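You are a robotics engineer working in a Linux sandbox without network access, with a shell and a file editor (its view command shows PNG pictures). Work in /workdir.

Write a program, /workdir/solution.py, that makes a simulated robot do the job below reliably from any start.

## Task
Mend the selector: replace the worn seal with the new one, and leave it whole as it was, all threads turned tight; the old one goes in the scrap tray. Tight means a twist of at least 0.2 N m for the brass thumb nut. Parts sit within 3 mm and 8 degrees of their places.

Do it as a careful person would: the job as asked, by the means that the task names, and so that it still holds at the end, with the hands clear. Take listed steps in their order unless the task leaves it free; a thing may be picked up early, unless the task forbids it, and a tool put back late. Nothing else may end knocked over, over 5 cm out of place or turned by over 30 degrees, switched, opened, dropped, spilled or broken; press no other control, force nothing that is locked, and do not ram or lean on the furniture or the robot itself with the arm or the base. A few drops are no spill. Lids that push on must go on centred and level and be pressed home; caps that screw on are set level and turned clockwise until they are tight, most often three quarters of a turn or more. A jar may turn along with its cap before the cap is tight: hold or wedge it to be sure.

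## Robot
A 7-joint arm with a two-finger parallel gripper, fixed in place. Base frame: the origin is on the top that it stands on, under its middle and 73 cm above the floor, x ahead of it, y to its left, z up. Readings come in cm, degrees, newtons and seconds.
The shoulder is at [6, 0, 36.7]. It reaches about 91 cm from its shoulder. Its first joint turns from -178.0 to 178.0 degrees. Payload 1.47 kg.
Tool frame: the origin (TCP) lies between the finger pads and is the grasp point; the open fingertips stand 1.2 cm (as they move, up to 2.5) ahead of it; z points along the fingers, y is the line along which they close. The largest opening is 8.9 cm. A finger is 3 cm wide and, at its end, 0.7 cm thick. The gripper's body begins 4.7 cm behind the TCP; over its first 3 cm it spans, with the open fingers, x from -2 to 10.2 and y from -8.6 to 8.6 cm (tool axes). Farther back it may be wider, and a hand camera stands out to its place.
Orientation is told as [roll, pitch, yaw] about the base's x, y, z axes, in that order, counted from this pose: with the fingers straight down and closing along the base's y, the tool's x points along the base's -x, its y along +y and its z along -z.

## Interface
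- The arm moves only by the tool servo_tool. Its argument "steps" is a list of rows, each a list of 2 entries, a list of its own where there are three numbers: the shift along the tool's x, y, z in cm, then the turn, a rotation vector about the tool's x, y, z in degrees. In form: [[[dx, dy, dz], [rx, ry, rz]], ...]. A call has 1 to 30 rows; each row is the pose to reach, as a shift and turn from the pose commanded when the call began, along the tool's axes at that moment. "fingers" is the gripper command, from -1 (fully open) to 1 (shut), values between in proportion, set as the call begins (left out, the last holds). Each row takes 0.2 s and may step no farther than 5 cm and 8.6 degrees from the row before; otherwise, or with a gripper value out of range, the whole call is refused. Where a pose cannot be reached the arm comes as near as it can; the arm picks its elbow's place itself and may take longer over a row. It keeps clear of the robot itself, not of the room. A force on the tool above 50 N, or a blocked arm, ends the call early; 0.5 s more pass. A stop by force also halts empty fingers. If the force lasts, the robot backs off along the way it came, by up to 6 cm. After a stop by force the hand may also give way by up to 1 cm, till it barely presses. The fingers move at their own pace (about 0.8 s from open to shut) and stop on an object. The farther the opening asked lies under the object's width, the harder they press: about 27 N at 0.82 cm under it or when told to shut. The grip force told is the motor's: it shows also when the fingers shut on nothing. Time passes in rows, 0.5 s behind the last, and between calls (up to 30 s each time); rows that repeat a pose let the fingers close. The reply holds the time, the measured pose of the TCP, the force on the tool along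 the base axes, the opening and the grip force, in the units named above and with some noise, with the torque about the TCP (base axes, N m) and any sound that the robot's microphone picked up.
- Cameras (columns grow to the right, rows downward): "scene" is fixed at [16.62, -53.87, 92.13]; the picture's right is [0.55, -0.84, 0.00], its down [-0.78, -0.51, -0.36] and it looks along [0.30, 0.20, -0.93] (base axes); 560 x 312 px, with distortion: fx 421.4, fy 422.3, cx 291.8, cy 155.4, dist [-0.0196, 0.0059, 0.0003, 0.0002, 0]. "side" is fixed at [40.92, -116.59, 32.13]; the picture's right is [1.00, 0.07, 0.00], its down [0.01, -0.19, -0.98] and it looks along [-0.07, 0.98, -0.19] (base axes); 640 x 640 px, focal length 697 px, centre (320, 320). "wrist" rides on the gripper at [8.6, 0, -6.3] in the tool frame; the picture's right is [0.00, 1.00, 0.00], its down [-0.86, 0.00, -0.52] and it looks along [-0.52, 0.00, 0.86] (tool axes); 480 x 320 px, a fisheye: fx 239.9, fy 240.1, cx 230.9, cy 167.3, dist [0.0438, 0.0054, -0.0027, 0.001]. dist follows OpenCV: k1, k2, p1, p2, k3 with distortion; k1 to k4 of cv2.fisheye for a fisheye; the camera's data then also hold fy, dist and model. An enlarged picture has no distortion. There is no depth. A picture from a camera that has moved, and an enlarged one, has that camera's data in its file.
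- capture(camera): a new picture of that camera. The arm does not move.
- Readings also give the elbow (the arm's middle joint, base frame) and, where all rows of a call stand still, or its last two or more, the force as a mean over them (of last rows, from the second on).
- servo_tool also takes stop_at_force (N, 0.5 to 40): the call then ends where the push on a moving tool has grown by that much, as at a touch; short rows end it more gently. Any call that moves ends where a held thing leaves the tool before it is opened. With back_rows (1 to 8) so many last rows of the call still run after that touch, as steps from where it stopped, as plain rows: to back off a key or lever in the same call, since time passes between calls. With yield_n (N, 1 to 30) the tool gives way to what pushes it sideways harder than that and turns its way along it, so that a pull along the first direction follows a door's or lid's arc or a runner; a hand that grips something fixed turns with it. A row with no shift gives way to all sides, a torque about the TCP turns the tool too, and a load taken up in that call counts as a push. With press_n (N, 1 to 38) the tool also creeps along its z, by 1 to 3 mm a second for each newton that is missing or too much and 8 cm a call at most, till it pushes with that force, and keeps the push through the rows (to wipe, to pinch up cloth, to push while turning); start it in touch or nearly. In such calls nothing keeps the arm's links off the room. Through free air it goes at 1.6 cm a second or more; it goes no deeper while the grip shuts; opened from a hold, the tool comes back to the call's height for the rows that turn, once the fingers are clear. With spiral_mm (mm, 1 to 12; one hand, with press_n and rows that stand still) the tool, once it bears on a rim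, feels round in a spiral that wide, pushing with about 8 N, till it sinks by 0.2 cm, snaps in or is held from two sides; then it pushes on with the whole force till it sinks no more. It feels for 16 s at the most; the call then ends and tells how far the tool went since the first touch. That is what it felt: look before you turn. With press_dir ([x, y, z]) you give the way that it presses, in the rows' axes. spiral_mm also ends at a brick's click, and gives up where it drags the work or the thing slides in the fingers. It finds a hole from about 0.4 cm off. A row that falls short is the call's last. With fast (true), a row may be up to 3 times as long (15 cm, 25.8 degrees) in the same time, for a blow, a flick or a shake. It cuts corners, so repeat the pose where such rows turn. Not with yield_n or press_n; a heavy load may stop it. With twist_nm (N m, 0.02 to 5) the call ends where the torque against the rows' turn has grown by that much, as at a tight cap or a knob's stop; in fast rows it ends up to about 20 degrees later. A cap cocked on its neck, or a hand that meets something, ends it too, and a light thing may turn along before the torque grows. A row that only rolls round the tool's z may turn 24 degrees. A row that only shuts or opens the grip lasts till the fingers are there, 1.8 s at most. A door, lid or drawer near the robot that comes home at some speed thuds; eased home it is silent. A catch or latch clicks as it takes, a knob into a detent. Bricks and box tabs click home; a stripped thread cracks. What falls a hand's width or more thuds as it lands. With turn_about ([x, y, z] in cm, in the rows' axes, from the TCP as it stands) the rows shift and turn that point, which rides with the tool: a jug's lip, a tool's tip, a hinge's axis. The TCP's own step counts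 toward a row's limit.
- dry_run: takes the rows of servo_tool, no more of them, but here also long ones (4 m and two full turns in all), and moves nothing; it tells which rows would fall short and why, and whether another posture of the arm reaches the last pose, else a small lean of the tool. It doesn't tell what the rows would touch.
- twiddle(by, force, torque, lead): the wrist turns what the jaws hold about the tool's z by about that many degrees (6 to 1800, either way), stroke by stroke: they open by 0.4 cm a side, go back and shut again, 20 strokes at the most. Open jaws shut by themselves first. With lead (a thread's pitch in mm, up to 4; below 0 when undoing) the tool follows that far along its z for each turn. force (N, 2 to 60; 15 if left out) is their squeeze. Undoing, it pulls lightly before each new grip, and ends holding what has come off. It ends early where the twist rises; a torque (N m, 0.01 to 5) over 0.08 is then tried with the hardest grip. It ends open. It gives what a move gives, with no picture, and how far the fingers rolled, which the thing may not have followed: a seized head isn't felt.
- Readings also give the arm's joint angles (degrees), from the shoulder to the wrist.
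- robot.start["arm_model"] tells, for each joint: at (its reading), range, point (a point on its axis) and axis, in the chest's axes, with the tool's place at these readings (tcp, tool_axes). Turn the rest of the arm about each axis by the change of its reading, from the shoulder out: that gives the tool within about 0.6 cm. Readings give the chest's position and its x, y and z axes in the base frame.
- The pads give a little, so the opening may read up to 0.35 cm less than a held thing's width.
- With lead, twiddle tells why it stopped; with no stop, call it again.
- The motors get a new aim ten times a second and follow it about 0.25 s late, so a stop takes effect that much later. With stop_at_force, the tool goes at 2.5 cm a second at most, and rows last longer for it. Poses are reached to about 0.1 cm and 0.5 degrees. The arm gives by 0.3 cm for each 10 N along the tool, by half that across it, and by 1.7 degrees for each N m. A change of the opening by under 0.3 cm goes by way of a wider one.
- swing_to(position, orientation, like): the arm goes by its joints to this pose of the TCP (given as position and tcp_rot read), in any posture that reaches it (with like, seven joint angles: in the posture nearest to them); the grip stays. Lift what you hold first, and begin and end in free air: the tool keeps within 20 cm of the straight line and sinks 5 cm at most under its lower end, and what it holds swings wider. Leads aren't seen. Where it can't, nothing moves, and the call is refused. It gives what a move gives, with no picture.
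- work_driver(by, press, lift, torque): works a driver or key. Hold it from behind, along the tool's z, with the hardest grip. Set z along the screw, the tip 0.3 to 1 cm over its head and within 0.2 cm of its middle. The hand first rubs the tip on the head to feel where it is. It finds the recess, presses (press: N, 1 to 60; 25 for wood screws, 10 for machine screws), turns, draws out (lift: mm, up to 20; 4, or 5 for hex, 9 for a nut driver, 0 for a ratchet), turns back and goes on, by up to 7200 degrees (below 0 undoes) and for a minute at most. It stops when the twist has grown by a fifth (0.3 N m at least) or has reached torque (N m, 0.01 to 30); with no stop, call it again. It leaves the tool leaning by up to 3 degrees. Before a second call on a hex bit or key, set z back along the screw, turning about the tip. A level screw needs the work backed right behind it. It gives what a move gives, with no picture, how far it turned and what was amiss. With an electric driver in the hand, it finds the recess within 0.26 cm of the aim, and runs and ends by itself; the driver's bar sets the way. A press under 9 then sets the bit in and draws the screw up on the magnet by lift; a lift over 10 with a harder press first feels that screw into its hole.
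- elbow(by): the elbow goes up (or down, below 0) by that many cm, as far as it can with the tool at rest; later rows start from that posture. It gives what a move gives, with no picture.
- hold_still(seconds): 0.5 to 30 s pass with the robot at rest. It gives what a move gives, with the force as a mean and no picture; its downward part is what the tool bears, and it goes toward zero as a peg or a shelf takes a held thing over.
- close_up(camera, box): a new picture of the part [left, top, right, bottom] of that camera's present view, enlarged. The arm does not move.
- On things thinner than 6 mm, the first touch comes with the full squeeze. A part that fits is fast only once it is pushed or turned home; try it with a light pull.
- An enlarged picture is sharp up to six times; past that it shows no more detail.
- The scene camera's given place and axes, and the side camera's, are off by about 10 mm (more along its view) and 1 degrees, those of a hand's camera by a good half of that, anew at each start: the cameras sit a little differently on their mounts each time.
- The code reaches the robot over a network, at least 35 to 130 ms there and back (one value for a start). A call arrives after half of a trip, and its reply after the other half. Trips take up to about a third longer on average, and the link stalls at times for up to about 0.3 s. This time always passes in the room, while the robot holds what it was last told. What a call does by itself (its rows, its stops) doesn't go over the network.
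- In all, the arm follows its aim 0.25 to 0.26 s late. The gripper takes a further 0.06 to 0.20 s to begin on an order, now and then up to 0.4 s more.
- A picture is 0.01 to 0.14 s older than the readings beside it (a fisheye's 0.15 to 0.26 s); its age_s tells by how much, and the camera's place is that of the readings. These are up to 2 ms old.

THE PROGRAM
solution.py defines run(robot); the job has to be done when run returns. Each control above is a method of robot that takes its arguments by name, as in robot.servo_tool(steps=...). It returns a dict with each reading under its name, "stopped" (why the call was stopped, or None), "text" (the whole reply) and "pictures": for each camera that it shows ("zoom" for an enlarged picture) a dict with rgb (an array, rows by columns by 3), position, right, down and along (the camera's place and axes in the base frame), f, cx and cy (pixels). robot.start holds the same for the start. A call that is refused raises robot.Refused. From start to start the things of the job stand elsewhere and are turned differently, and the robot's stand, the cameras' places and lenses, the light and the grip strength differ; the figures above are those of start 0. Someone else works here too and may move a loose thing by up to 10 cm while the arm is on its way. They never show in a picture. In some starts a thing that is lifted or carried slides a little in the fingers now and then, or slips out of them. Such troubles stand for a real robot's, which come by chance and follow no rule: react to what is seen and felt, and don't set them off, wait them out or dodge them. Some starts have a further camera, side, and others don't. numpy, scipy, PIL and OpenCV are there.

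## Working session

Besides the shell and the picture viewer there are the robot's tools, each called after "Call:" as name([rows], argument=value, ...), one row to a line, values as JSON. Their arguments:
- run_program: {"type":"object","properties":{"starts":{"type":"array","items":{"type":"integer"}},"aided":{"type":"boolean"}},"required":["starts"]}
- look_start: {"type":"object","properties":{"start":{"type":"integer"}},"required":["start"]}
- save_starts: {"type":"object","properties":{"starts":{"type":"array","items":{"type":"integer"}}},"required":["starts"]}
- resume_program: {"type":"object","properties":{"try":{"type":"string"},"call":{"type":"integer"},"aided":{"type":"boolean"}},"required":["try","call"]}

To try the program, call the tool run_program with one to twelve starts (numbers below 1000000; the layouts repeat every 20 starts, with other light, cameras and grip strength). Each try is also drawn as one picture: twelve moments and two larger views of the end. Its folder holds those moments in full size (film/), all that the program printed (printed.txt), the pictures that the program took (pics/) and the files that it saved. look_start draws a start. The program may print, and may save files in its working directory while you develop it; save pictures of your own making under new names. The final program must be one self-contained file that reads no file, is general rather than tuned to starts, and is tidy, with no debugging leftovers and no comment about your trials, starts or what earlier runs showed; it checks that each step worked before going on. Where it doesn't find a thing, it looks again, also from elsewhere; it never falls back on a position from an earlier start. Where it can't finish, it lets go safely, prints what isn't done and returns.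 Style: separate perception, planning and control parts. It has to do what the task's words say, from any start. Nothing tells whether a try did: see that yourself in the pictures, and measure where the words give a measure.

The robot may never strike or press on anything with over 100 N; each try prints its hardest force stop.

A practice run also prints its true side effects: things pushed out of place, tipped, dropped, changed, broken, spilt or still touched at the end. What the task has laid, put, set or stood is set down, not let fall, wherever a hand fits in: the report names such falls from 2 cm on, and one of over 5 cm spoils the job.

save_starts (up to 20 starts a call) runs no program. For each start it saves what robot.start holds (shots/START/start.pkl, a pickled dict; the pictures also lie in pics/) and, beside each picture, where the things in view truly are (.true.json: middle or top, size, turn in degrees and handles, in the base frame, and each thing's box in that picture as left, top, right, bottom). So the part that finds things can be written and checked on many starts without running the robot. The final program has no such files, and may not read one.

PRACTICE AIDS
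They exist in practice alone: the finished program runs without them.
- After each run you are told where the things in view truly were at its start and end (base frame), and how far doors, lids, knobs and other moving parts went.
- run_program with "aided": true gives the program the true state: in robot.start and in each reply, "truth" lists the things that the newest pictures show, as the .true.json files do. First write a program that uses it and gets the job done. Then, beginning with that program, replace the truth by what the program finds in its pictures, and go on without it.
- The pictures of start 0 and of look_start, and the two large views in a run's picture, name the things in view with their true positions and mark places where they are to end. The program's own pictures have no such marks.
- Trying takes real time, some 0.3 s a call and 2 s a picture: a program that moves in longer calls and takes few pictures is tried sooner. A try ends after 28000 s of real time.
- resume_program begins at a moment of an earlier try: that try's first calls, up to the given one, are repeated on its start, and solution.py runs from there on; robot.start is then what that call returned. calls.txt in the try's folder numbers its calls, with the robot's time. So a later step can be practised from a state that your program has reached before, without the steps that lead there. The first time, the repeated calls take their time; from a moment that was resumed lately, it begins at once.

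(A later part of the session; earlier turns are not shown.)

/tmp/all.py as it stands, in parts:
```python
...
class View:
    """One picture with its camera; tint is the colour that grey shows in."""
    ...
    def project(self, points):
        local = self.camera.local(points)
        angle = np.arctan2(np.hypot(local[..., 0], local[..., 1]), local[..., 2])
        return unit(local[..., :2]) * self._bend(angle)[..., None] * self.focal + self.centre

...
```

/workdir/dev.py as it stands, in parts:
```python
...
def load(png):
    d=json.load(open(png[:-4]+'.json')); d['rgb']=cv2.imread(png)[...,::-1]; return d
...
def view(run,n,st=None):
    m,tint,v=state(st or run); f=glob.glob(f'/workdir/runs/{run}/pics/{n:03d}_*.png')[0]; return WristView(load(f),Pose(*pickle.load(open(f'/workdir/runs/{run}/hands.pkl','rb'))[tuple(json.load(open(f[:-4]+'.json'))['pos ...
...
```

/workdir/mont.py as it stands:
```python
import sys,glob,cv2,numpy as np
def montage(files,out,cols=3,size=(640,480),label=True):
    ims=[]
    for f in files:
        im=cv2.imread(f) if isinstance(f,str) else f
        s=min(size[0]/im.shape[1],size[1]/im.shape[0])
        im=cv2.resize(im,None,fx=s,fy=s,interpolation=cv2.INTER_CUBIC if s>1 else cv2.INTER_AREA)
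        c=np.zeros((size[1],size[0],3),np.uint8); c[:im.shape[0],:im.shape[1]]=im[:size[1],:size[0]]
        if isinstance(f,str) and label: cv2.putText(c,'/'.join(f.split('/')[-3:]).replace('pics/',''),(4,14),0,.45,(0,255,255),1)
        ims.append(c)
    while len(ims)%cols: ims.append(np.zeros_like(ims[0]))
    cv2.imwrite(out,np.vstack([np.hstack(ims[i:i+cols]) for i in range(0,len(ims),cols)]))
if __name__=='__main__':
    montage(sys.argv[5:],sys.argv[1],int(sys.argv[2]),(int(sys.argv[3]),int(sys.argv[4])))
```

```bash
cd /workdir && cat src/g_control.py; sed -n 1,260p src/h_job.py
```

```text
# ============================================================================
# Control
# ============================================================================

class Arm:
    """Moves the hand in the base frame and notices when a held part is gone."""

    def __init__(self, robot, reach):
        self.robot, self.reach = robot, reach
        self.reply = robot.start
        self.aim, self.fixes = self.hand, 1
        self.grip = None
        self.at_rest = True

    @property
    def hand(self):
        rotation = Rotation.from_euler("xyz", self.reply["tcp_rot"], degrees=True)
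        return Pose(self.reply["position"], rotation.as_matrix() @ hand_axes(0))

    @property
    def opening(self):
        return self.reply["finger_gap"]

    @property
    def squeezing(self):
        return self.reply["gripper_force"] > 5

    @property
    def force(self):
        return np.array(self.reply.get("mean force", self.reply["wrist_force"]), float)

    def _check_grip(self):
        if self.grip and self.opening < self.grip.opening - 0.6:
            raise Trouble(f"the {self._part_with(fell=True).name} slipped out of the fingers")

    def _part_with(self, fell=False):
        grip, self.grip = self.grip, None
        grip.part.pose, grip.part.fell = self.hand @ grip.pose, fell
        return grip.part

    def _servo(self, rows, **options):
        """Runs rows; tells whether all of them were reached."""
        self.reply = self.robot.servo_tool(steps=np.asarray(rows, float).tolist(), **options)
        self.at_rest = False
        goal = self.aim @ Pose(rows[-1][0], turn(rows[-1][1]))
        whole = not self.reply["stopped"] and "out of reach" not in self.reply["text"]
        if whole and "press_n" not in options:
            self.aim = goal
        elif "stop_at_force" in options and "on the row's line" in self.reply["text"]:
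            way = unit(goal.p - self.aim.p)
            self.aim = self.aim.shifted(way * np.dot(self.hand.p - self.aim.p, way))
        else:
            self.aim, self.fixes = self.hand, 1
        self._check_grip()
        return whole

    def follow(self, poses, **options):
        """Goes through poses that are a row apart; tells whether it got to the last."""
        poses = list(poses)
        while poses:
            rows = []
            while poses and len(rows) < 30 and (not rows or np.linalg.norm(rows[-1][1]) < 165):
                step = self.aim.inverse() @ poses.pop(0)
                rows.append([step.p, turn_vector(step.R)])
            if not self._servo(rows, **options):
                return False
        return True

    def _line(self, start, goal, step, eased=False):
        way, angle = self.reach.between(start, goal, self.reply["joint angles"][6] if start is self.aim else 0)
        rows = max(np.linalg.norm(goal.p - start.p) / step, angle / 8)
        speeds = np.ones(int(rows) + 1)
        if eased and rows > 0.3:
            speeds = np.convolve(speeds, np.ones(3))
        return [way(t) for t in np.cumsum(speeds) / speeds.sum()]

    def move(self, *waypoints):
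        """Goes through free air, gently if it carries something."""
        legs = zip([self.aim, *waypoints], waypoints)
        step = 1.6 if self.grip else 3.0
        if not self.follow(pose for start, goal in legs for pose in self._line(start, goal, step, eased=True)):
            self.reach.missed.append(waypoints[-1])
            raise Trouble(f"a move fell short ({self.reply['stopped'] or 'out of reach'})")

    def _note(self, reply):
        """Takes the reply of a call that moves the arm in its own way."""
        self.reply = reply
        self.aim, self.fixes, self.at_rest = self.hand, 1, False
        self._check_grip()

    def raise_elbow(self):
        """Brings the elbow up again if it has drifted aside."""
        aside = direction(self.reach.bearing(self.aim.p) + 90)
        if abs(np.dot(self.reply["elbow"] - self.reach.shoulder, aside)) > 13:
            self._note(self.robot.elbow(by=30))

    def free_wrist(self):
        """Rolls back if the last joint is at its end."""
        last_joint = self.reply["joint angles"][6]
        if abs(last_joint) > 168:
            self.screw(-np.copysign(90, last_joint), pitch=0, step=8)

    @property
    def wound_up(self):
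        """Whether the upper arm or the forearm has rolled so far round that a joint may come to its end."""
        upper_arm, forearm = self.reply["joint angles"][2:5:2]
        return abs(upper_arm) > 85 or abs(forearm) > 100

    def unwind(self):
        """Swings the arm back to its usual posture, high up and where the upper arm stands upright."""
        bearing = self.reach.bearing(self.aim.p)
        self.move(self.aim.at_height(max(self.aim.p[2], 15.0)),
                  self.reach.hand(self.reach.shoulder + 48 * direction(bearing)))
        self._note(self.robot.swing_to(position=self.reply["position"], orientation=self.reply["tcp_rot"],
                                       like=[bearing, 0, 0, 120, 0, 60, 0]))

    def settle(self, seconds=1.0):
        """Comes to rest in free air."""
        self.reply = self.robot.hold_still(seconds=seconds)
        self.at_rest = True
        # Rows count from the commanded pose, which is not told: it is taken as the mean of the readings.
        error = self.aim.inverse() @ self.hand
        self.fixes = min(self.fixes + 1, 8)
        self.aim = self.aim @ Pose(error.p / self.fixes, turn(turn_vector(error.R) / self.fixes))
        self._check_grip()

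    def feel(self, goal, force=3.0, step=0.15):
        """Goes straight toward goal till it meets this force; tells whether it did."""
        return not self.follow(self._line(self.aim, goal, step), stop_at_force=force)

    def wait(self, rows=3, **options):
        return self._servo(np.zeros((rows, 2, 3)), **options)

    def open(self, opening=FULL_OPENING):
        if self.grip:
            self._part_with()
        if abs(self.opening - opening) > 0.3:
            self.wait(1, fingers=float(np.clip(1 - 2 * opening / FULL_OPENING, -1, 1)))

    def shut_on(self, part):
        """Shuts the fingers; tells whether they stopped at the part's width."""
        self.wait(1, fingers=1.0)
        return -0.45 < self.opening - part.waist[0] < 0.25

    def screw(self, angle, pitch=THREAD_PITCH, step=23.0, **options):
        """Rolls clockwise by angle along a thread; tells whether it got all the way."""
        count = int(abs(angle) / step) + 1
        rows = [[[0, 0, pitch * a / 360], [0, 0, a]] for a in np.linspace(0, angle, count + 1)[1:]]
        return self._servo(rows, **options)

    def tug(self):
        """Pulls lightly upward; tells whether what the fingers hold is fast. If not, it stays lifted."""
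        home = self.aim
        for lift in (0.2, 0.4):
            self.follow([home.shifted(lift * UP)] * 4)
            if self.force[2] < -2.8:
                self.follow([home])
                return True
        return False

    def twist(self, torque):
        """Shuts the fingers as they roll, so that the torque counts from zero; tells whether it was reached."""
        self.screw(280, pitch=0, step=10, fingers=1.0, twist_nm=torque)
        return "torque grew" in (self.reply["stopped"] or "")


class Eyes:
    """Takes pictures; the wrist camera's come with corrected pose and colours."""

    def __init__(self, robot, arm):
        self.robot, self.arm = robot, arm
        self.finder = View(robot.start["pictures"]["wrist"])
        self.mount, self.tint = arm.hand.inverse() @ self.finder.camera, 1.0

    def corrected(self, picture, hand=None):
        return WristView(picture, hand or self.arm.hand, self.mount, self.tint)

    def fixed(self):
        """Pictures of the cameras that stand in the room."""
        for camera in self.robot.start["pictures"]:
            if camera != "wrist":
                yield View(self.robot.capture(camera=camera)["pictures"][camera])

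    def wide(self):
        if not self.arm.at_rest:
            self.arm.settle()
        return self.corrected(self.robot.capture(camera="wrist")["pictures"]["wrist"])

    def close(self, point, radius):
        """An enlarged wrist picture of what lies within radius of a point."""
        if not self.arm.at_rest:
            self.arm.settle()
        finder = self.finder
        finder.camera = self.arm.hand @ self.mount
        half = np.clip(radius * finder.scale_at(point), 40, 155)
        middle = np.clip(finder.project(point), half, finder.size - half)
        box = [int(edge) for edge in (*(middle - half), *(middle + half))]
        return self.corrected(self.robot.close_up(camera="wrist", box=box)["pictures"]["zoom"])


# ============================================================================
# The job
# ============================================================================

class Scout:
    """Takes the camera to where it can see, and keeps the poses of the things up to date."""
    OVERVIEW_HEIGHT = 32.0
    CALIBRATION_POSES = ((100, 0, 15), (50, 7, 13), (0, 2, 20), (-20, -1, 13), (-60, 7, 13), (-120, 0, 15),
                         (-90, 4, 18), (20, 5, 15), (75, 3, 17))    # spin, way back from the ports, height

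    def __init__(self, arm, eyes, reach):
        self.arm, self.eyes, self.reach = arm, eyes, reach
        self.world = self.planner = None

    def _mend_posture(self):
        self.arm.raise_elbow()
        if self.arm.wound_up and not self.arm.grip:
            self.arm.unwind()

    def travel(self, goal, descend=True):
        """Takes the hand to a goal, or only to a safe height over it."""
        self._mend_posture()
        waypoints = self.planner.route(self.arm.aim, goal, self.arm.opening, self.arm.grip)
        self.arm.move(*(waypoints if descend else waypoints[:-1]))

    def overviews(self, point):
        """Wide pictures all round from high over a point."""
        arm = self.arm
        arm.move(arm.aim.at_height(max(arm.aim.p[2], self.OVERVIEW_HEIGHT)))
        self._mend_posture()
        for spin in np.copysign(120, self.reach.spin(arm.aim)) * np.array([1, 0, -1]):
            arm.move(self.reach.hand(point, spin).at_height(self.OVERVIEW_HEIGHT))
            yield self.eyes.wide()

    def _valve_hints(self):
        for view in self.eyes.fixed():
            yield from sight_valves(view)
        side = np.copysign(1, self.arm.aim.p[1])
        for bearing in side * np.array([80, 40, 0, -40, -80]):
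            for view in list(self.overviews(50 * direction(bearing))):
                yield from sight_valves(view)

    def _calibrate(self, stator, valve):
        """Measures the wrist camera's mount and the seated stator; tells whether that worked."""
        guess, sightings = valve.at_height(PLATE_SEAT), []
        for spin, back, height in self.CALIBRATION_POSES:
            self._mend_posture()
            self.arm.move(self.reach.hand(valve.p + height * UP, spin) @ Pose([-back, 0, 0]))
            seen = stator.sight(self.eyes.close(guess.apply(STATOR_HEIGHT * UP), 4.5), guess.apply(UP))
            sightings += [seen] if seen else []
            if len(sightings) >= 6:
                mount, pose = calibrate(sightings, self.eyes.mount, guess)
                if sum(misfit([seen], pose) < 0.04 for seen in sightings) >= 5:
                    self.eyes.mount, stator.pose = mount, pose
                    return True
        return False

    def survey(self, stator, tray, others):
        """Finds the valve, calibrates the camera on it and maps the table."""
        self.arm.open()
        for hint in self._valve_hints():
            if not self.reach.allows(self.reach.hand(hint.p + 20 * UP)):
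                continue
            views = list(self.overviews(hint.p - 2 * unit(hint.p)))
            valves = [valve for view in views for valve in sight_valves(view) if flat_distance(valve.p, hint.p) < 12]
            if not valves:
                continue
            valve = Pose.level(np.median([valve.p for valve in valves], axis=0), valves[0].yaw)
            self.eyes.tint = self.eyes.tint * table_tint(views, valve)
            if self._calibrate(stator, valve):
                break
        else:
            raise Lost("the valve was not found")
        views = [self.eyes.corrected(view.picture, view.hand) for view in views]
        trays = (tray.locate_in(view, place) for view in views for place in tray.glimpses(view, 0))
        tray.pose = next(filter(None, trays), None)
        self.world = World(stator.pose.at_height(0), [stator, tray, *others])
        self.world.map_table(views)
        self.planner = Planner(self.reach, self.world)

    def _places(self, part, view):
        """Places on the table or the valve where a wide picture may show the part, nearest first."""
        world, places = self.world, []
        for z in (0.0, BODY_SIZE[2], NUT_SEAT):
            places += [place for place in part.glimpses(view, z) if world.may_bear(part, place, z)]
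        last = world.valve.p if part.pose is None else part.pose.p
        places = [place for place in places if not self._taken(part, place)]
        return sorted(places, key=lambda place: flat_distance(place, last) + 4 * max(place[2] - last[2], 0))

    def _taken(self, part, place):
        return any(type(other) is type(part) and other is not part and flat_distance(other.middle, place) < 1.5
                   for other in self.world.things)

    def _examine(self, part, point, spin):
        """Looks closely at a point from two sides; tells whether the part was measured there."""
        try:
            lookouts = self.planner.lookouts(point, spin, FULL_OPENING, part)
        except Trouble:
            return False
        sightings = []
        for hand in lookouts:
            self.travel(hand)
            self.arm.open()
            seen = part.sight(self.eyes.close(point, max(4.5, 0.42 * part.size[0])), point)
            if seen is None:
                return False
            sightings.append(seen)
            point = seen.view.on_level(seen.pixels.mean(axis=0), point[2])
        pose = part.locate(sightings, lambda trial: self.world.gap_under(part, trial))
        if pose is None or self._taken(part, pose.apply(part.size[2] / 2 * UP)):
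            return False
        part.pose = pose
        return True

    def _wide_views(self):
        """Ever wider looks: from here, from over the valve, from the room, from round the valve."""
        yield self.eyes.wide()
        for offset in ((0, 0, 0), None, (-18, -8, 0), (-18, 14, 0), (0, -14, 0)):
            point = self.world.valve.apply(offset or (-18, -8, 0))
            if self.reach.allows(self.reach.hand(point).at_height(self.OVERVIEW_HEIGHT)):
                self.travel(self.reach.hand(point).at_height(self.OVERVIEW_HEIGHT))
                yield from list(self.overviews(point) if offset else self.eyes.fixed())

    def find(self, part):
        """Measures the part where it was last seen, or else searches for it."""
        spin = float(np.clip(self.reach.spin(self.arm.aim), -45, 30))
        if part.pose is not None and self._examine(part, part.middle, spin):
            return
        visited = []

        def visits(place):
            return sum(flat_distance(place, earlier) < 2.5 for earlier in visited)

        for view in self._wide_views():
            for place in islice((place for place in self._places(part, view) if visits(place) < 3), 4):
                if self._examine(part, place, (-75, 45, -15)[visits(place)]):
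                    return
                visited.append(place)
        raise Lost(f"the {part.name} was not found")

    def find_tray(self, tray):
        for view in self._wide_views():
            for place in self._places(tray, view)[:2]:
                self.travel(self.planner.lookouts(place + 5 * UP, 0, self.arm.opening, tray)[0])
                pose = tray.locate_in(self.eyes.close(place, 10), place)
                if pose is not None:
                    tray.pose = pose
                    self.world.map_table([self.eyes.wide()])
                    return
        raise Lost(f"the {tray.name} was not found")

    def glance_round(self, busy):
        """Takes rough note of where the other things on the table lie now."""
        self.travel(self.reach.hand(self.world.valve.p).at_height(20))
        views = list(self.overviews(self.world.valve.apply([-2, 0, 0])))
        for thing in self.world.things:
            if thing is not busy and thing.pose is not None and thing.pose.p[2] < 0.25:
                places = [place for view in views for place in self._places(thing, view) if place[2] < 3]
                shift = min((place - thing.middle for place in places), key=np.linalg.norm, default=0 * UP)
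                if 1.0 < np.linalg.norm(shift) < 12:
                    thing.pose = thing.pose.shifted(shift)

    def confirm(self, part):
        """Looks at the part from where the hand is; tells whether it still lies as it was seen."""
        seen = part.sight(self.eyes.close(part.middle, 3.0), part.middle)
        if seen is None:
            return False
        across_sight = np.linalg.svd([part.middle - seen.view.camera.p])[2][1:]
        pose = fit([seen], part.pose, across_sight, UP)
        if np.linalg.norm(pose.p - part.pose.p) > 0.35 or misfit([seen], pose) > 1.5 * part.tolerance:
            return False
        part.pose = pose
        return True

    def check_grip(self):
        """Looks at a part that is held straight, and takes note if it has slid."""
        self.arm.settle()
        grip, hand = self.arm.grip, self.arm.hand
        part = grip.part
        part.pose = hand @ (grip.shown or grip.pose)
        seen = part.sight(self.eyes.close(part.middle, 3.0), part.middle) if grip.slant < 25 else None
        if seen is None:
            return
        freedoms = [(UP, ()), (FREE, hand.R[:, 1])]      # an outline hardly shows depth: first try a sag
        if isinstance(seen, Marks):
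            freedoms = [(FREE, [hand.R[:, 1], part.pose.axis])]
        poses = (fit([seen], part.pose, *freedom) for freedom in freedoms)
        pose = next((pose for pose in poses if misfit([seen], pose) < part.tolerance), None)
        if pose is None:
            return
        shown = hand.inverse() @ pose
        if grip.shown is None:
            grip.shown = shown
        elif np.mean(np.abs(seen.errors(part.pose) - seen.errors(pose))) > seen.NOISE:
            grip.pose, grip.shown = shown @ grip.shown.inverse() @ grip.pose, shown


class Handler:
    """Picks parts up, sets them down and turns the nuts."""
    STROKE = 290.0
    HOVER = 1.2

    def __init__(self, arm, scout):
        self.arm, self.scout = arm, scout
        self.reach, self.planner = scout.reach, scout.planner
        self.doubted = None     # where a part was last looked for in vain from over it

    def rise(self, by):
        self.arm.move(self.arm.aim.shifted(by * UP))

    def _descend(self, hand, stop_short=0.0):
        """Lowers the open fingers by feel to a grasp, or to this far over it."""
        goal = hand.shifted(stop_short * UP)
        if self.arm.feel(goal, force=4.0, step=0.4 if stop_short else 0.25):
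            if self.arm.hand.p[2] > hand.p[2] + 0.3:
                self.reach.missed.append(hand)
                raise Blocked("the hand met something")
            self.rise(0.15)

    def _take_hold(self, part):
        """Notes how the part sits between the shut fingers, which centre it."""
        self.scout.confirm(part)
        pose = self.arm.hand.inverse() @ part.pose
        pose = pose.shifted([0, -pose.apply(part.size[2] / 2 * UP)[1], 0])
        self.arm.grip = Grip(part, self.arm.opening, pose)
        self.scout.check_grip()

    def can_pick(self, part):
        try:
            self.planner.grasp(part, self.arm.aim)
        except Trouble:
            return False
        return True

    def pick(self, part):
        arm = self.arm
        if arm.grip:
            return
        hand, middle = self.planner.grasp(part, arm.aim), part.middle
        arm.open(part.waist[0] + JAW_PLAY)
        self.scout.travel(hand.shifted(3.5 * UP), descend=False)
        self._descend(hand, stop_short=3.5)
        measured_again = self.doubted is not None and np.linalg.norm(middle - self.doubted) < 0.2
        if not self.scout.confirm(part) and not measured_again:
            self.doubted = middle
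            raise Trouble(f"the {part.name} is not where it was seen")
        self._descend(hand.shifted(part.middle - middle))
        if not arm.shut_on(part) and not (part.toppled and arm.opening > 0.8):
            raise Trouble(f"the fingers missed the {part.name}")
        self._take_hold(part)
        if arm.feel(arm.aim.shifted(2.4 * UP), force=15.0, step=0.3):
            arm.open(part.waist[0] + JAW_PLAY)
            raise Trouble(f"the {part.name} does not come up")

    def _bring(self, hand_for, hover):
        """Carries the held part over its goal; hand_for() is the hand there, for the grip as it is."""
        self.scout.travel(hand_for().shifted(hover * UP))
        for _ in range(3):
            before = self.arm.grip.pose
            self.scout.check_grip()
```

```bash
cd /workdir && sed -n 261,620p src/h_job.py
```

```text
            if self.arm.grip.pose is before:
                break
            self.scout.travel(hand_for().shifted(hover * UP))
        return self.arm.aim.shifted(-hover * UP)

    def _touch_down(self, hand, force=3.0):
        """Lowers the held part till it touches; tells how far over the goal that was."""
        if not self.arm.feel(hand.shifted(-0.9 * UP), force):
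            raise Trouble(f"nothing was felt under the {self.arm.grip.part.name}")
        return self.arm.hand.p[2] - hand.p[2]

    def let_go(self):
        self.arm.open(self.arm.grip.part.waist[0] + RELEASE_PLAY)
        self.rise(3.5)

    def park(self):
        arm = self.arm
        hand = self._bring(lambda: self.planner.parking(arm.grip, arm.aim), self.HOVER)
        if self._touch_down(hand) > 0.65:
            self.reach.missed.append(hand)
            raise Blocked(f"something lies where the {arm.grip.part.name} was to go")
        self.let_go()

    def lay_in(self, tray):
        arm, scout = self.arm, self.scout
        for _ in range(3):
            hand = self._bring(lambda: self.planner.scrapping(arm.grip, tray, arm.aim), 7.0)
            pose = tray.locate_in(scout.eyes.wide(), tray.middle)
            if pose is not None and flat_distance(pose.p, tray.pose.p) < 0.6:
                break
            scout.find_tray(tray)
        else:
            raise Trouble("the tray does not stay where it was seen")
        arm.move(hand.shifted(3.2 * UP))
        if self._touch_down(hand.shifted(-0.7 * UP)) > 1.0:
            self.reach.missed.append(hand)
            raise Trouble("the hand met the tray's rim")
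        self.let_go()

    def _press_home(self, hand, play):
        """Lowers the held part into its seat, feeling round for it if it lands on a rim."""
        if self._touch_down(hand, force=7.0) > play:
            self.arm.wait(press_n=6, spiral_mm=3)
            if self.arm.hand.p[2] > hand.p[2] + play:
                raise BadGrip(f"the {self.arm.grip.part.name} did not go into its seat")

    def seat(self, seats, hover):
        """Puts the held part into one of these equivalent poses."""
        def hand_for():
            hand = self.planner.seating(self.arm.grip, seats, self.arm.aim)
            if hand is None or self.arm.grip.slant > 6 or self.arm.grip.overlap < 0.3:
                raise BadGrip(f"the {self.arm.grip.part.name} is not held straight")
            return hand

        self._press_home(self._bring(hand_for, hover), 0.3)
        self.let_go()

    def _over_nut(self, nut, stud, spin):
        """Brings the open fingers round a nut that is on its stud, clear of the plate."""
        height = max(nut.pose.p[2], NUT_SEAT) + 0.35 + fingertip(2 * NUT_RADIUS)
        hand = self.reach.hand(stud, spin).at_height(height)
        self.arm.open(2 * NUT_RADIUS + JAW_PLAY)
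        self.scout.travel(hand.shifted(3.5 * UP))
        self.arm.settle()
        self._descend(hand)

    def _regrip(self, nut, stud, roll):
        """Opens, rolls back for the next stroke and shuts again."""
        arm = self.arm
        arm.open(2 * NUT_RADIUS + 1.0)
        arm.screw(roll, pitch=0)
        arm.settle(0.5)
        arm.move(self.reach.hand(stud, self.reach.spin(arm.aim)).at_height(arm.aim.p[2]))
        self._grip_nut(nut)

    def _grip_nut(self, nut):
        if not self.arm.shut_on(nut):
            raise Trouble(f"the fingers missed the {nut.name}")

    def _lift_off(self, nut):
        if self.arm.feel(self.arm.aim.shifted(1.0 * UP), force=6.0):
            self.arm.open(2 * NUT_RADIUS + 1.0)
            raise Trouble(f"the {nut.name} hangs on its thread")

    def unscrew(self, nut, stud):
        arm = self.arm
        self._over_nut(nut, stud, -self.STROKE / 2)
        self._grip_nut(nut)
        height = arm.aim.p[2]
        for _ in range(12):
            if not arm.screw(-self.STROKE):
                raise Trouble(f"the {nut.name} does not turn")
            if not arm.tug():
                break
            self._regrip(nut, stud, self.STROKE)
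        else:
            raise Trouble(f"the {nut.name} does not come off")
        self._lift_off(nut)
        nut.pose = Pose(stud).at_height(nut.pose.p[2] + arm.aim.p[2] - height)
        self._take_hold(nut)

    def start_nut(self, nut, stud):
        """Sets the held nut on its stud and turns it with a light push till the thread has taken."""
        arm = self.arm

        def hand_for():
            grip = arm.grip
            if grip.slant > 4 or abs(grip.pose.p[0]) > 0.3 or grip.overlap < 0.4:
                raise BadGrip(f"the {nut.name} is not held straight")
            hand = self.reach.hand(stud, self.STROKE / 2).at_height(NUT_SEAT + THREAD_LENGTH)
            return hand @ Pose(-grip.pose.p)

        for _ in range(3):
            self._press_home(self._bring(hand_for, 1.6), 0.28)
            for _ in range(2):
                pivot = arm.hand.local(stud + STUD_TOP * UP)
                arm.screw(self.STROKE / 2, pitch=0, step=8, press_n=3, turn_about=pivot.tolist())
            if arm.tug():
                return
            self._lift_off(nut)
        raise BadGrip(f"the thread of the {nut.name} did not take")

    def run_down(self, nut, stud, slack):
        """Turns the started nut clockwise till it meets resistance, then back by slack."""
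        arm = self.arm
        for _ in range(12):
            self._regrip(nut, stud, -self.STROKE)
            if not arm.screw(self.STROKE, twist_nm=0.1):
                break
        if slack:
            self._regrip(nut, stud, self.reach.spin(arm.aim))
            arm.screw(-slack)
        arm.open(2 * NUT_RADIUS + JAW_PLAY)
        self.rise(3.5)

    def tighten(self, nut, stud):
        """Turns the nut till the fingers slip on it; tells whether it then bore a proof torque."""
        arm = self.arm

        def roll_back():
            arm.open(2 * NUT_RADIUS + JAW_PLAY)
            arm.screw(self.reach.spin(arm.aim) - self.STROKE / 2, pitch=0)

        self._over_nut(nut, stud, self.STROKE / 2)
        for torque in PROOF_TORQUES:
            for _ in range(2):      # brisk strokes knock on the knurls, and so turn harder than a steady twist
                self._grip_nut(nut)
                arm.screw(self.STROKE, pitch=0)
                roll_back()
            tight = arm.twist(torque)
            roll_back()
            if tight:
                break
        self.rise(3.5)
        return tight


class Job:
    """The steps of the repair in their order; each is repeated till it is seen to be done."""
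    TRIES = 24

    def __init__(self, robot):
        reach = Reach(robot.start)
        self.refused = robot.Refused
        self.arm = Arm(robot, reach)
        self.scout = Scout(self.arm, Eyes(robot, self.arm), reach)
        self.world = self.handler = None
        self.nuts = [Nut("near nut"), Nut("far nut")]
        self.stator, self.tray = Stator("stator head"), Tray("scrap tray")
        self.worn, self.new = WornSeal("worn seal"), NewSeal("new seal")

    def steps(self):
        return [("find the valve", lambda: self.persist(None, self.find_valve)),
                ("find the new seal and the tray", lambda: self.persist(None, self.find_loose_things)),
                ("take the near nut off", lambda: self.take_off_nut(0)),
                ("take the far nut off", lambda: self.take_off_nut(1)),
                ("lift the stator head off", self.take_off_stator),
                ("put the worn seal in the scrap tray", self.scrap_worn_seal),
                ("fit the new seal", self.fit_new_seal),
                ("put the stator head back", self.fit_stator),
                ("screw the near nut on", lambda: self.fit_nut(0, slack=PLATE_ROCK)),
                ("screw the far nut on", lambda: self.fit_nut(1, slack=0)),
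                ("tighten both nuts", self.tighten_nuts),
                ("see that the worn seal is still in the tray", self.check_tray)]

    def find_valve(self):
        self.scout.survey(self.stator, self.tray, [*self.nuts, self.worn, self.new])
        self.world, self.handler = self.scout.world, Handler(self.arm, self.scout)
        self.worn.pose = self.world.valve.at_height(ROTOR_TOP)
        for nut, stud in zip(self.nuts, self.world.studs):
            nut.pose = Pose(stud).at_height(NUT_SEAT)
        return True

    def find_loose_things(self):
        self.scout.find(self.new)
        self.scout.find_tray(self.tray)
        return True

    def persist(self, part, attempt):
        """Repeats an attempt on a part till it tells that its step is done."""
        trouble = None
        for _ in range(self.TRIES):
            try:
                if trouble:
                    self.recover(trouble, part)
                trouble = None
                if attempt():
                    return
            except Lost:
                raise
            except (Trouble, self.refused) as error:
                print(f"Trouble: {error}.")
                trouble = error
        raise Trouble(f"{self.TRIES} tries failed")

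    def recover(self, trouble, part):
        self.back_off()
        self.arm.free_wrist()
        self.arm.raise_elbow()
        if isinstance(trouble, BadGrip) and self.arm.grip:
            self.handler.park()
        if self.arm.wound_up:
            self.arm.unwind()
        if isinstance(trouble, Blocked):
            self.scout.glance_round(part)

    def back_off(self):
        """Raises the hand a little, having let go of what it grips but does not carry."""
        if self.arm.squeezing and not self.arm.grip:
            self.arm.open(max(self.arm.opening + JAW_PLAY, 4.0))
        self.arm.feel(self.arm.aim.shifted(3.5 * UP), force=20.0, step=0.5)

    def achieve(self, part, done, act):
        """Acts on a part till it is seen to lie as wanted."""
        def attempt():
            if not self.arm.grip:
                self.scout.find(part)
                if done():
                    return True
            act()
            return False

        self.persist(part, attempt)

    @staticmethod
    def stands_aside(part):
        return part.pose.p[2] < 0.25 and part.pose.tilt < 5

    @staticmethod
    def on_stud(nut, stud):
        return flat_distance(nut.pose.p, stud) < 0.3 and NUT_SEAT - 0.3 < nut.pose.p[2] < STUD_TOP

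    def seated(self, part, height):
        error = self.world.valve.at_height(height).inverse() @ part.pose
        return np.linalg.norm(error.p) < 0.22 and error.tilt < 3 and abs(wrap(error.yaw, 180)) < 6

    def take_nut(self, nut, stud):
        if not self.arm.grip and self.on_stud(nut, stud):
            self.handler.unscrew(nut, stud)
        self.handler.pick(nut)

    def take_off_nut(self, index):
        nut, stud = self.nuts[index], self.world.studs[index]

        def act():
            self.take_nut(nut, stud)
            self.handler.park()

        self.achieve(nut, lambda: self.stands_aside(nut), act)

    def take_off_stator(self):
        def act():
            self.handler.pick(self.stator)
            self.handler.park()

        self.achieve(self.stator, lambda: self.stands_aside(self.stator), act)

    def scrap_worn_seal(self):
        def act():
            self.handler.pick(self.worn)
            self.handler.lay_in(self.tray)

        def done():
            return self.tray.holds(self.worn) and not (self.worn.fell and self.handler.can_pick(self.worn))

        self.achieve(self.worn, done, act)

    def check_tray(self):
        self.scout.find_tray(self.tray)
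        self.scrap_worn_seal()

    def fit_new_seal(self):
        seat = self.world.valve.at_height(ROTOR_TOP)

        def act():
            self.handler.pick(self.new)
            self.handler.seat([seat, seat @ Pose.level(0 * UP, 180)], KEY_TOP - ROTOR_TOP + 1.0)

        self.achieve(self.new, lambda: self.seated(self.new, ROTOR_TOP), act)

    def fit_stator(self):
        def act():
            self.handler.pick(self.stator)
            self.handler.seat([self.world.valve.at_height(PLATE_SEAT)], STUD_TOP - PLATE_SEAT + 1.0)

        self.achieve(self.stator, lambda: self.seated(self.stator, PLATE_SEAT), act)

    def fit_nut(self, index, slack):
        nut, stud = self.nuts[index], self.world.studs[index]

        def act():
            self.take_nut(nut, stud)
            self.handler.start_nut(nut, stud)
            self.handler.run_down(nut, stud, slack)

        self.achieve(nut, lambda: self.on_stud(nut, stud) and nut.pose.p[2] < NUT_SEAT + 0.2, act)

    def tighten_nuts(self):
        """Tightens the nuts by turns, so that the plate stays level, till each has twice proved tight."""
        proofs = [0, 0]

        def attempt():
            for index in (1, 0):
                if proofs[index] < 2:
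                    proofs[index] += self.handler.tighten(self.nuts[index], self.world.studs[index])
            return min(proofs) == 2

        self.persist(None, attempt)

    def withdraw(self):
        """Sets down what is still held and takes the hand clear."""
        try:
            if self.arm.grip:
                self.handler.park()
        except Trouble:
            if self.arm.grip:
                self.arm.feel(self.arm.aim.at_height(2.0))
        self.arm.open(self.arm.opening + JAW_PLAY)
        self.arm.feel(self.arm.aim.at_height(max(self.arm.aim.p[2], 20.0)), force=10.0, step=0.5)


def run(robot):
    job = Job(robot)
    steps = job.steps()
    try:
        while steps:
            steps[0][1]()
            steps.pop(0)
    except (Trouble, robot.Refused) as trouble:
        print(f"Stopped: {trouble}. Not done: {'; '.join(name for name, _ in steps)}.")
    job.withdraw()
```

```bash
cd /workdir && ls runs/063_start52 runs/063_start52/film; head -c 3000 runs/063_start52/printed.txt; cat lg.sh ll.sh lo.sh; cat dev.py | head -80
```

```text
runs/063_start52:
calls.txt
film
film.png
hands.pkl
log.txt
nut0_29.png
nut1_30.png
pics
printed.txt
solution.py
state.pkl

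runs/063_start52/film:
00_0s.png
01_29s.png
02_76s.png
03_115s.png
04_161s.png
05_230s.png
06_356s.png
07_492s.png
08_578s.png
09_677s.png
10_837s.png
11_977s.png

near [-4,5,10] {(0,14,1):180}
far  [6,1,10] {(-5,24,1):16}<hand met something.><new seal is not there.><there is no room to grasp new seal.><there is no room to grasp new seal.><there is no room to grasp new seal.><there is no room to grasp new seal.><there is no room to grasp new seal.><there is no room to grasp new seal.><there is no room to grasp new seal.><there is no room to grasp new seal.><there is no room to grasp new seal.><there is no room to grasp new seal.><there is no room to grasp new seal.><there is no room to grasp new seal.><there is no room to grasp new seal.><there is no room to grasp new seal.><there is no room to grasp new seal.><there is no room to grasp new seal.><there is no room to grasp new seal.><there is no room to grasp new seal.><there is no room to grasp new seal.><there is no room to grasp new seal.><there is no room to grasp new seal.><there is no room to grasp new seal.><there is no room to grasp new seal.>Stopped: 24 tries failed. Not done: fit the new seal; put the stator head back; screw the near nut on; screw the far nut on; tighten both nuts; see that the worn seal is still in the tray.
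#!/bin/sh
# lg.sh run pattern
grep -v '    \. ' /workdir/runs/$1/log.txt | grep -E "$2" | sed -E 's/ +/ /g; s/\[ /[/g; s/ cpu 0\.[0-9]//; s/ function//; s/Silhouette/Sil/g; s/ tilt 0.0//g' | cut -c1-${3:-170}
#!/bin/sh
# ll.sh run from to
awk -v a=$2 -v b=$3 '$1>=a && $1<=b' /workdir/runs/$1/log.txt | sed -E 's/-?0\.0([],])/0\1/g; s/, /,/g; s/ +/ /g; s/\[ /[/g; s/ cpu 0\.[0-9]//; s/ function//; s/Silhouette/Sil/g; s/ tilt 0.0//g; s/; the commanded pose is now the measured one//; s/ \{\}//; s/stopped in //' | cut -c1-${4:-200}
#!/bin/sh
# lo.sh run from [n]: compact log
/workdir/lg.sh $1 'locate \[|confirm|grasp|parking|_touch|fit d|RAISED|DROP' 330 | awk -v a=$2 '$1>=a' | sed -E 's/grasp \[.*\] ->/grasp/; s/parking \[.*\] ->/parking/; s/confirm \[.*\] ->/confirm/; s/ shown.*//; s/_touch_down .*->/touch/; s/^([0-9]+) [0-9.]+/\1/; s/([0-9]\.[0-9]{2})[0-9]/\1/g' | head -${3:-40} | cut -c1-120
import glob,json,pickle,os,sys
import numpy as np
np.set_printoptions(precision=3,suppress=True,linewidth=200)
def source(): return ''.join(open(f).read() for f in sorted(glob.glob('/workdir/src/*.py')))
open('/tmp/all.py','w').write(source())
exec(compile(source(),'/tmp/all.py','exec'),globals())
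from mont import montage
def load(png):
    d=json.load(open(png[:-4]+'.json')); d['rgb']=cv2.imread(png)[...,::-1]; return d
def truth0(s):
    T={}
    for f in glob.glob(f'/workdir/shots/{s}/pics/*.true.json'):
        for x in json.load(open(f))['things']: T[x['name']]=x
    return T
def true_valve(s):
    v=truth0(s%20)['stator head']; P=Pose.level([0,0,0],v['yaw']); q=P.local(v['centre']); q=np.round(q*2)/2; q[2]=0
    return Pose.level(P.apply(q),v['yaw'])
def state(run):
    m,tint,v=pickle.load(open(f'/workdir/runs/{run}/state.pkl','rb')); return Pose(*m),tint,v and Pose(*v)
def view(run,n,st=None):
    m,tint,v=state(st or run); f=glob.glob(f'/workdir/runs/{run}/pics/{n:03d}_*.png')[0]; return WristView(load(f),Pose(*pickle.load(open(f'/workdir/runs/{run}/hands.pkl','rb'))[tuple(json.load(open(f[:-4]+'.json'))['position'])]),m,tint)
def draw(v,*sets):
    im=np.clip(v.smooth,0,255).astype(np.uint8)[...,::-1].copy()
    for P,c in zip(sets,((0,0,255),(0,255,0),(255,0,0))):
        if P is not None:
            for p in P: cv2.circle(im,(int(round(p[0])),int(round(p[1]))),1,c,-1)
    return im
def pics(run):
    """call number -> picture number for capture/close_up calls"""
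    calls=[l.split() for l in open(f'/workdir/runs/{run}/calls.txt')]
    n=[int(c[0].rstrip(':.')) for c in calls if len(c)>1 and any(k in ' '.join(c) for k in('capture','close_up'))]
    p=sorted(int(os.path.basename(f).split('_')[0]) for f in glob.glob(f'/workdir/runs/{run}/pics/*.png') if not os.path.basename(f).startswith('000'))
    return dict(zip(n,p))
def last_pics(run,call,k=2):
    P=pics(run); return [P[c] for c in sorted(P) if c<=call][-k:]
```

View /workdir/runs/063_start52/film.png

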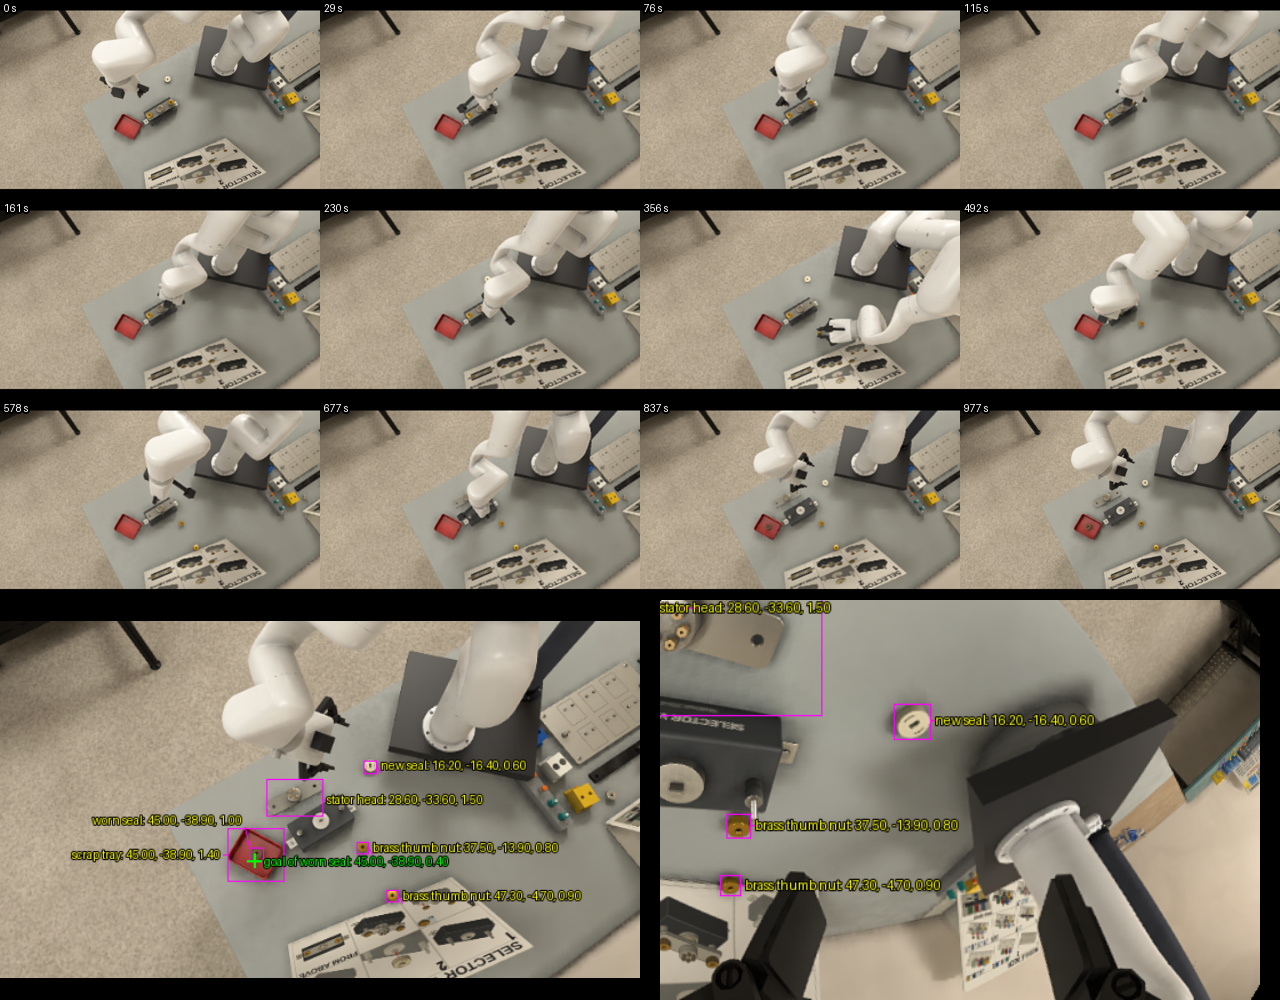

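```bash
cd /workdir && ./lg.sh 063_start52 'locate \[|RAISED|grasp' 200 | awk '$1>0' | grep -iE 'new|RAISED' | head -20; ls runs/063_start52/pics | tail -4
```

```text
151 240.0 park RAISED Trouble('x')
309 518.8 park RAISED Trouble('x')
336 565.4 pick RAISED Blocked('the hand met something')
426 716.5 grasp [new seal:P([-12.208 -13.223 0.028] yaw 52.3) P([-8.538 -14.799 8.752] yaw -23.2 tilt 160.0)] -> P([-12.208 -13.223 2.798] yaw -23.2 tilt 180.0) spin 0
431 722.4 pick RAISED Trouble('the new seal is not where it was seen')
443 739.0 grasp RAISED Trouble('there is no room to grasp the new seal')
443 739.0 pick RAISED Trouble('there is no room to grasp the new seal')
450 749.7 grasp RAISED Trouble('there is no room to grasp the new seal')
450 749.7 pick RAISED Trouble('there is no room to grasp the new seal')
457 760.1 grasp RAISED Trouble('there is no room to grasp the new seal')
457 760.1 pick RAISED Trouble('there is no room to grasp the new seal')
464 770.7 grasp RAISED Trouble('there is no room to grasp the new seal')
464 770.7 pick RAISED Trouble('there is no room to grasp the new seal')
471 781.4 grasp RAISED Trouble('there is no room to grasp the new seal')
471 781.4 pick RAISED Trouble('there is no room to grasp the new seal')
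478 792.0 grasp RAISED Trouble('there is no room to grasp the new seal')
478 792.0 pick RAISED Trouble('there is no room to grasp the new seal')
485 802.7 grasp RAISED Trouble('there is no room to grasp the new seal')
485 802.7 pick RAISED Trouble('there is no room to grasp the new seal')
492 813.1 grasp RAISED Trouble('there is no room to grasp the new seal')
650_zoom.json
650_zoom.png
653_zoom.json
653_zoom.png
```

```bash
cd /workdir && cat mont.py; ls runs/063_start52/pics | grep wrist | grep png | tr '\n' ' '; ls shots/0/pics shots/1/pics
```

```text
import sys,glob,cv2,numpy as np
def montage(files,out,cols=3,size=(640,480),label=True):
    ims=[]
    for f in files:
        im=cv2.imread(f) if isinstance(f,str) else f
        s=min(size[0]/im.shape[1],size[1]/im.shape[0])
        im=cv2.resize(im,None,fx=s,fy=s,interpolation=cv2.INTER_CUBIC if s>1 else cv2.INTER_AREA)
        c=np.zeros((size[1],size[0],3),np.uint8); c[:im.shape[0],:im.shape[1]]=im[:size[1],:size[0]]
        if isinstance(f,str) and label: cv2.putText(c,'/'.join(f.split('/')[-3:]).replace('pics/',''),(4,14),0,.45,(0,255,255),1)
        ims.append(c)
    while len(ims)%cols: ims.append(np.zeros_like(ims[0]))
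    cv2.imwrite(out,np.vstack([np.hstack(ims[i:i+cols]) for i in range(0,len(ims),cols)]))
if __name__=='__main__':
    montage(sys.argv[5:],sys.argv[1],int(sys.argv[2]),(int(sys.argv[3]),int(sys.argv[4])))
000_wrist.png 006_wrist.png 010_wrist.png 014_wrist.png 039_wrist.png 050_wrist.png 054_wrist.png 058_wrist.png 081_wrist.png 086_wrist.png 182_wrist.png 188_wrist.png 201_wrist.png 204_wrist.png 207_wrist.png 354_wrist.png 360_wrist.png 389_wrist.png 392_wrist.png 395_wrist.png 459_wrist.png 488_wrist.png shots/0/pics:
000_scene.json
000_scene.png
000_scene.true.json
000_side.json
000_side.png
000_side.true.json
000_wrist.json
000_wrist.png
000_wrist.true.json

shots/1/pics:
000_scene.json
000_scene.png
000_scene.true.json
000_side.json
000_side.png
000_side.true.json
000_wrist.json
000_wrist.png
000_wrist.true.json
```

```bash
cd /workdir && cat > t_stand.py <<'E'
from dev import *
ims=[]
for s in range(0,20):
    v=View(load(f'shots/{s}/pics/000_scene.png'))
    im=cv2.resize(cv2.imread(f'shots/{s}/pics/000_scene.png'),None,fx=1,fy=1)
    for half,z,c in ((17,0,(0,0,255)),(12,0,(0,255,0))):
        P=v.project(np.array([[x*half,y*half,z] for x,y in((1,1),(1,-1),(-1,-1),(-1,1))]))
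        cv2.polylines(im,[np.int32(P)],True,c,1)
    cv2.putText(im,str(s),(4,20),0,.7,(0,255,255),2)
    ims.append(im)
montage(ims,'pics/m.png',4,(480,270))
E
python3 t_stand.py
```

```text
(no output)
```

View /workdir/pics/m.png

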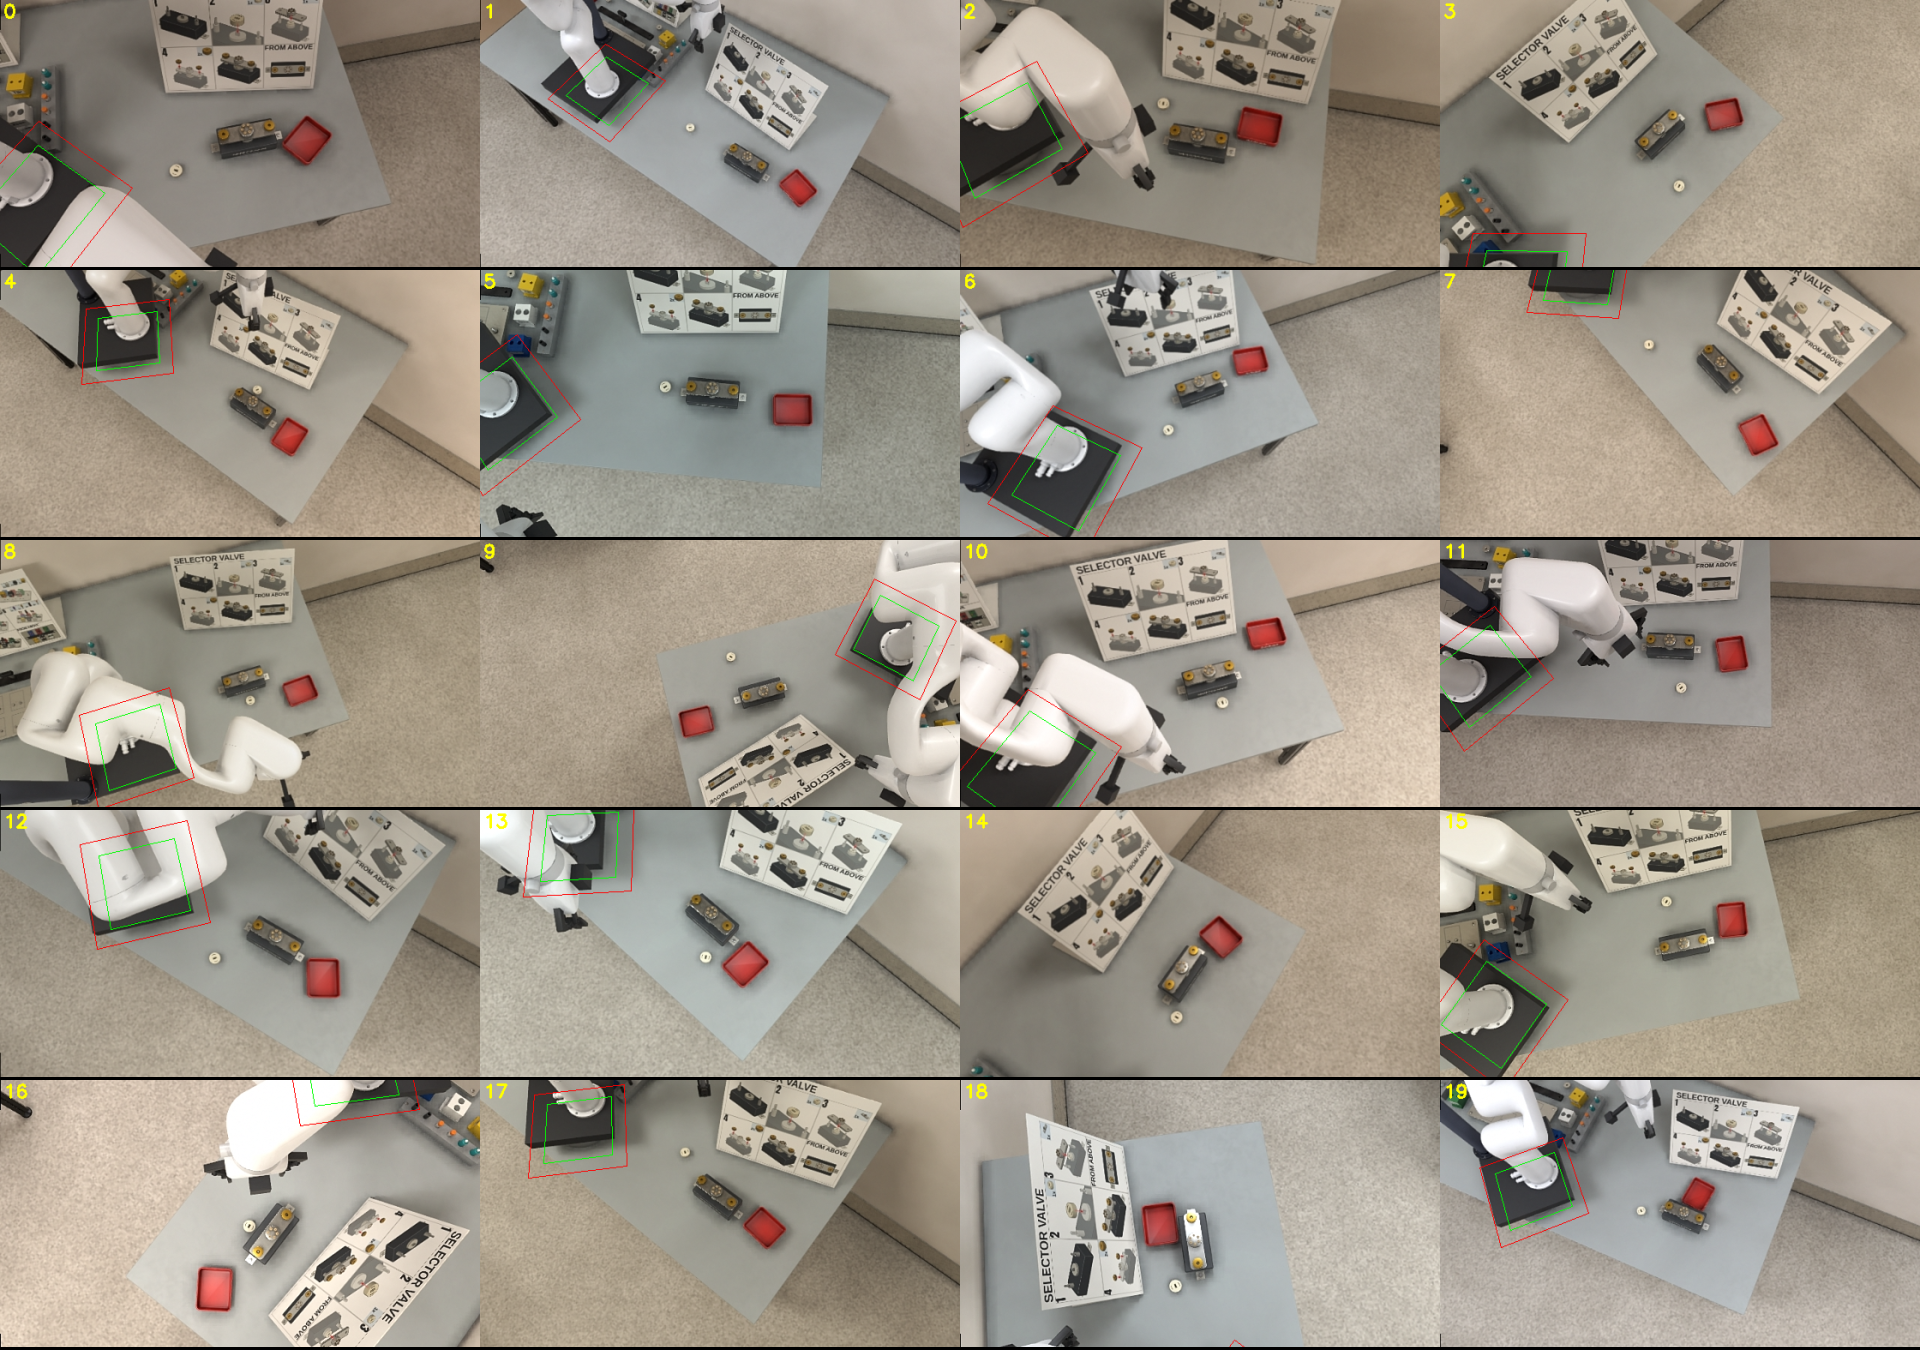

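```bash
cd /workdir && cat > t_stand.py <<'E'
from dev import *
run='063_start52'
ims=[]
for n in (6,10,14,39,50,54,58,201,204,207,488,459):
    v=view(run,n)
    im=cv2.imread(glob.glob(f'runs/{run}/pics/{n:03d}_*.png')[0])
    cv2.putText(im,str(n),(4,20),0,.7,(0,255,255),2)
    ims.append(im)
montage(ims,'pics/m.png',4,(480,320))
E
python3 t_stand.py
```

```text
(no output)
```

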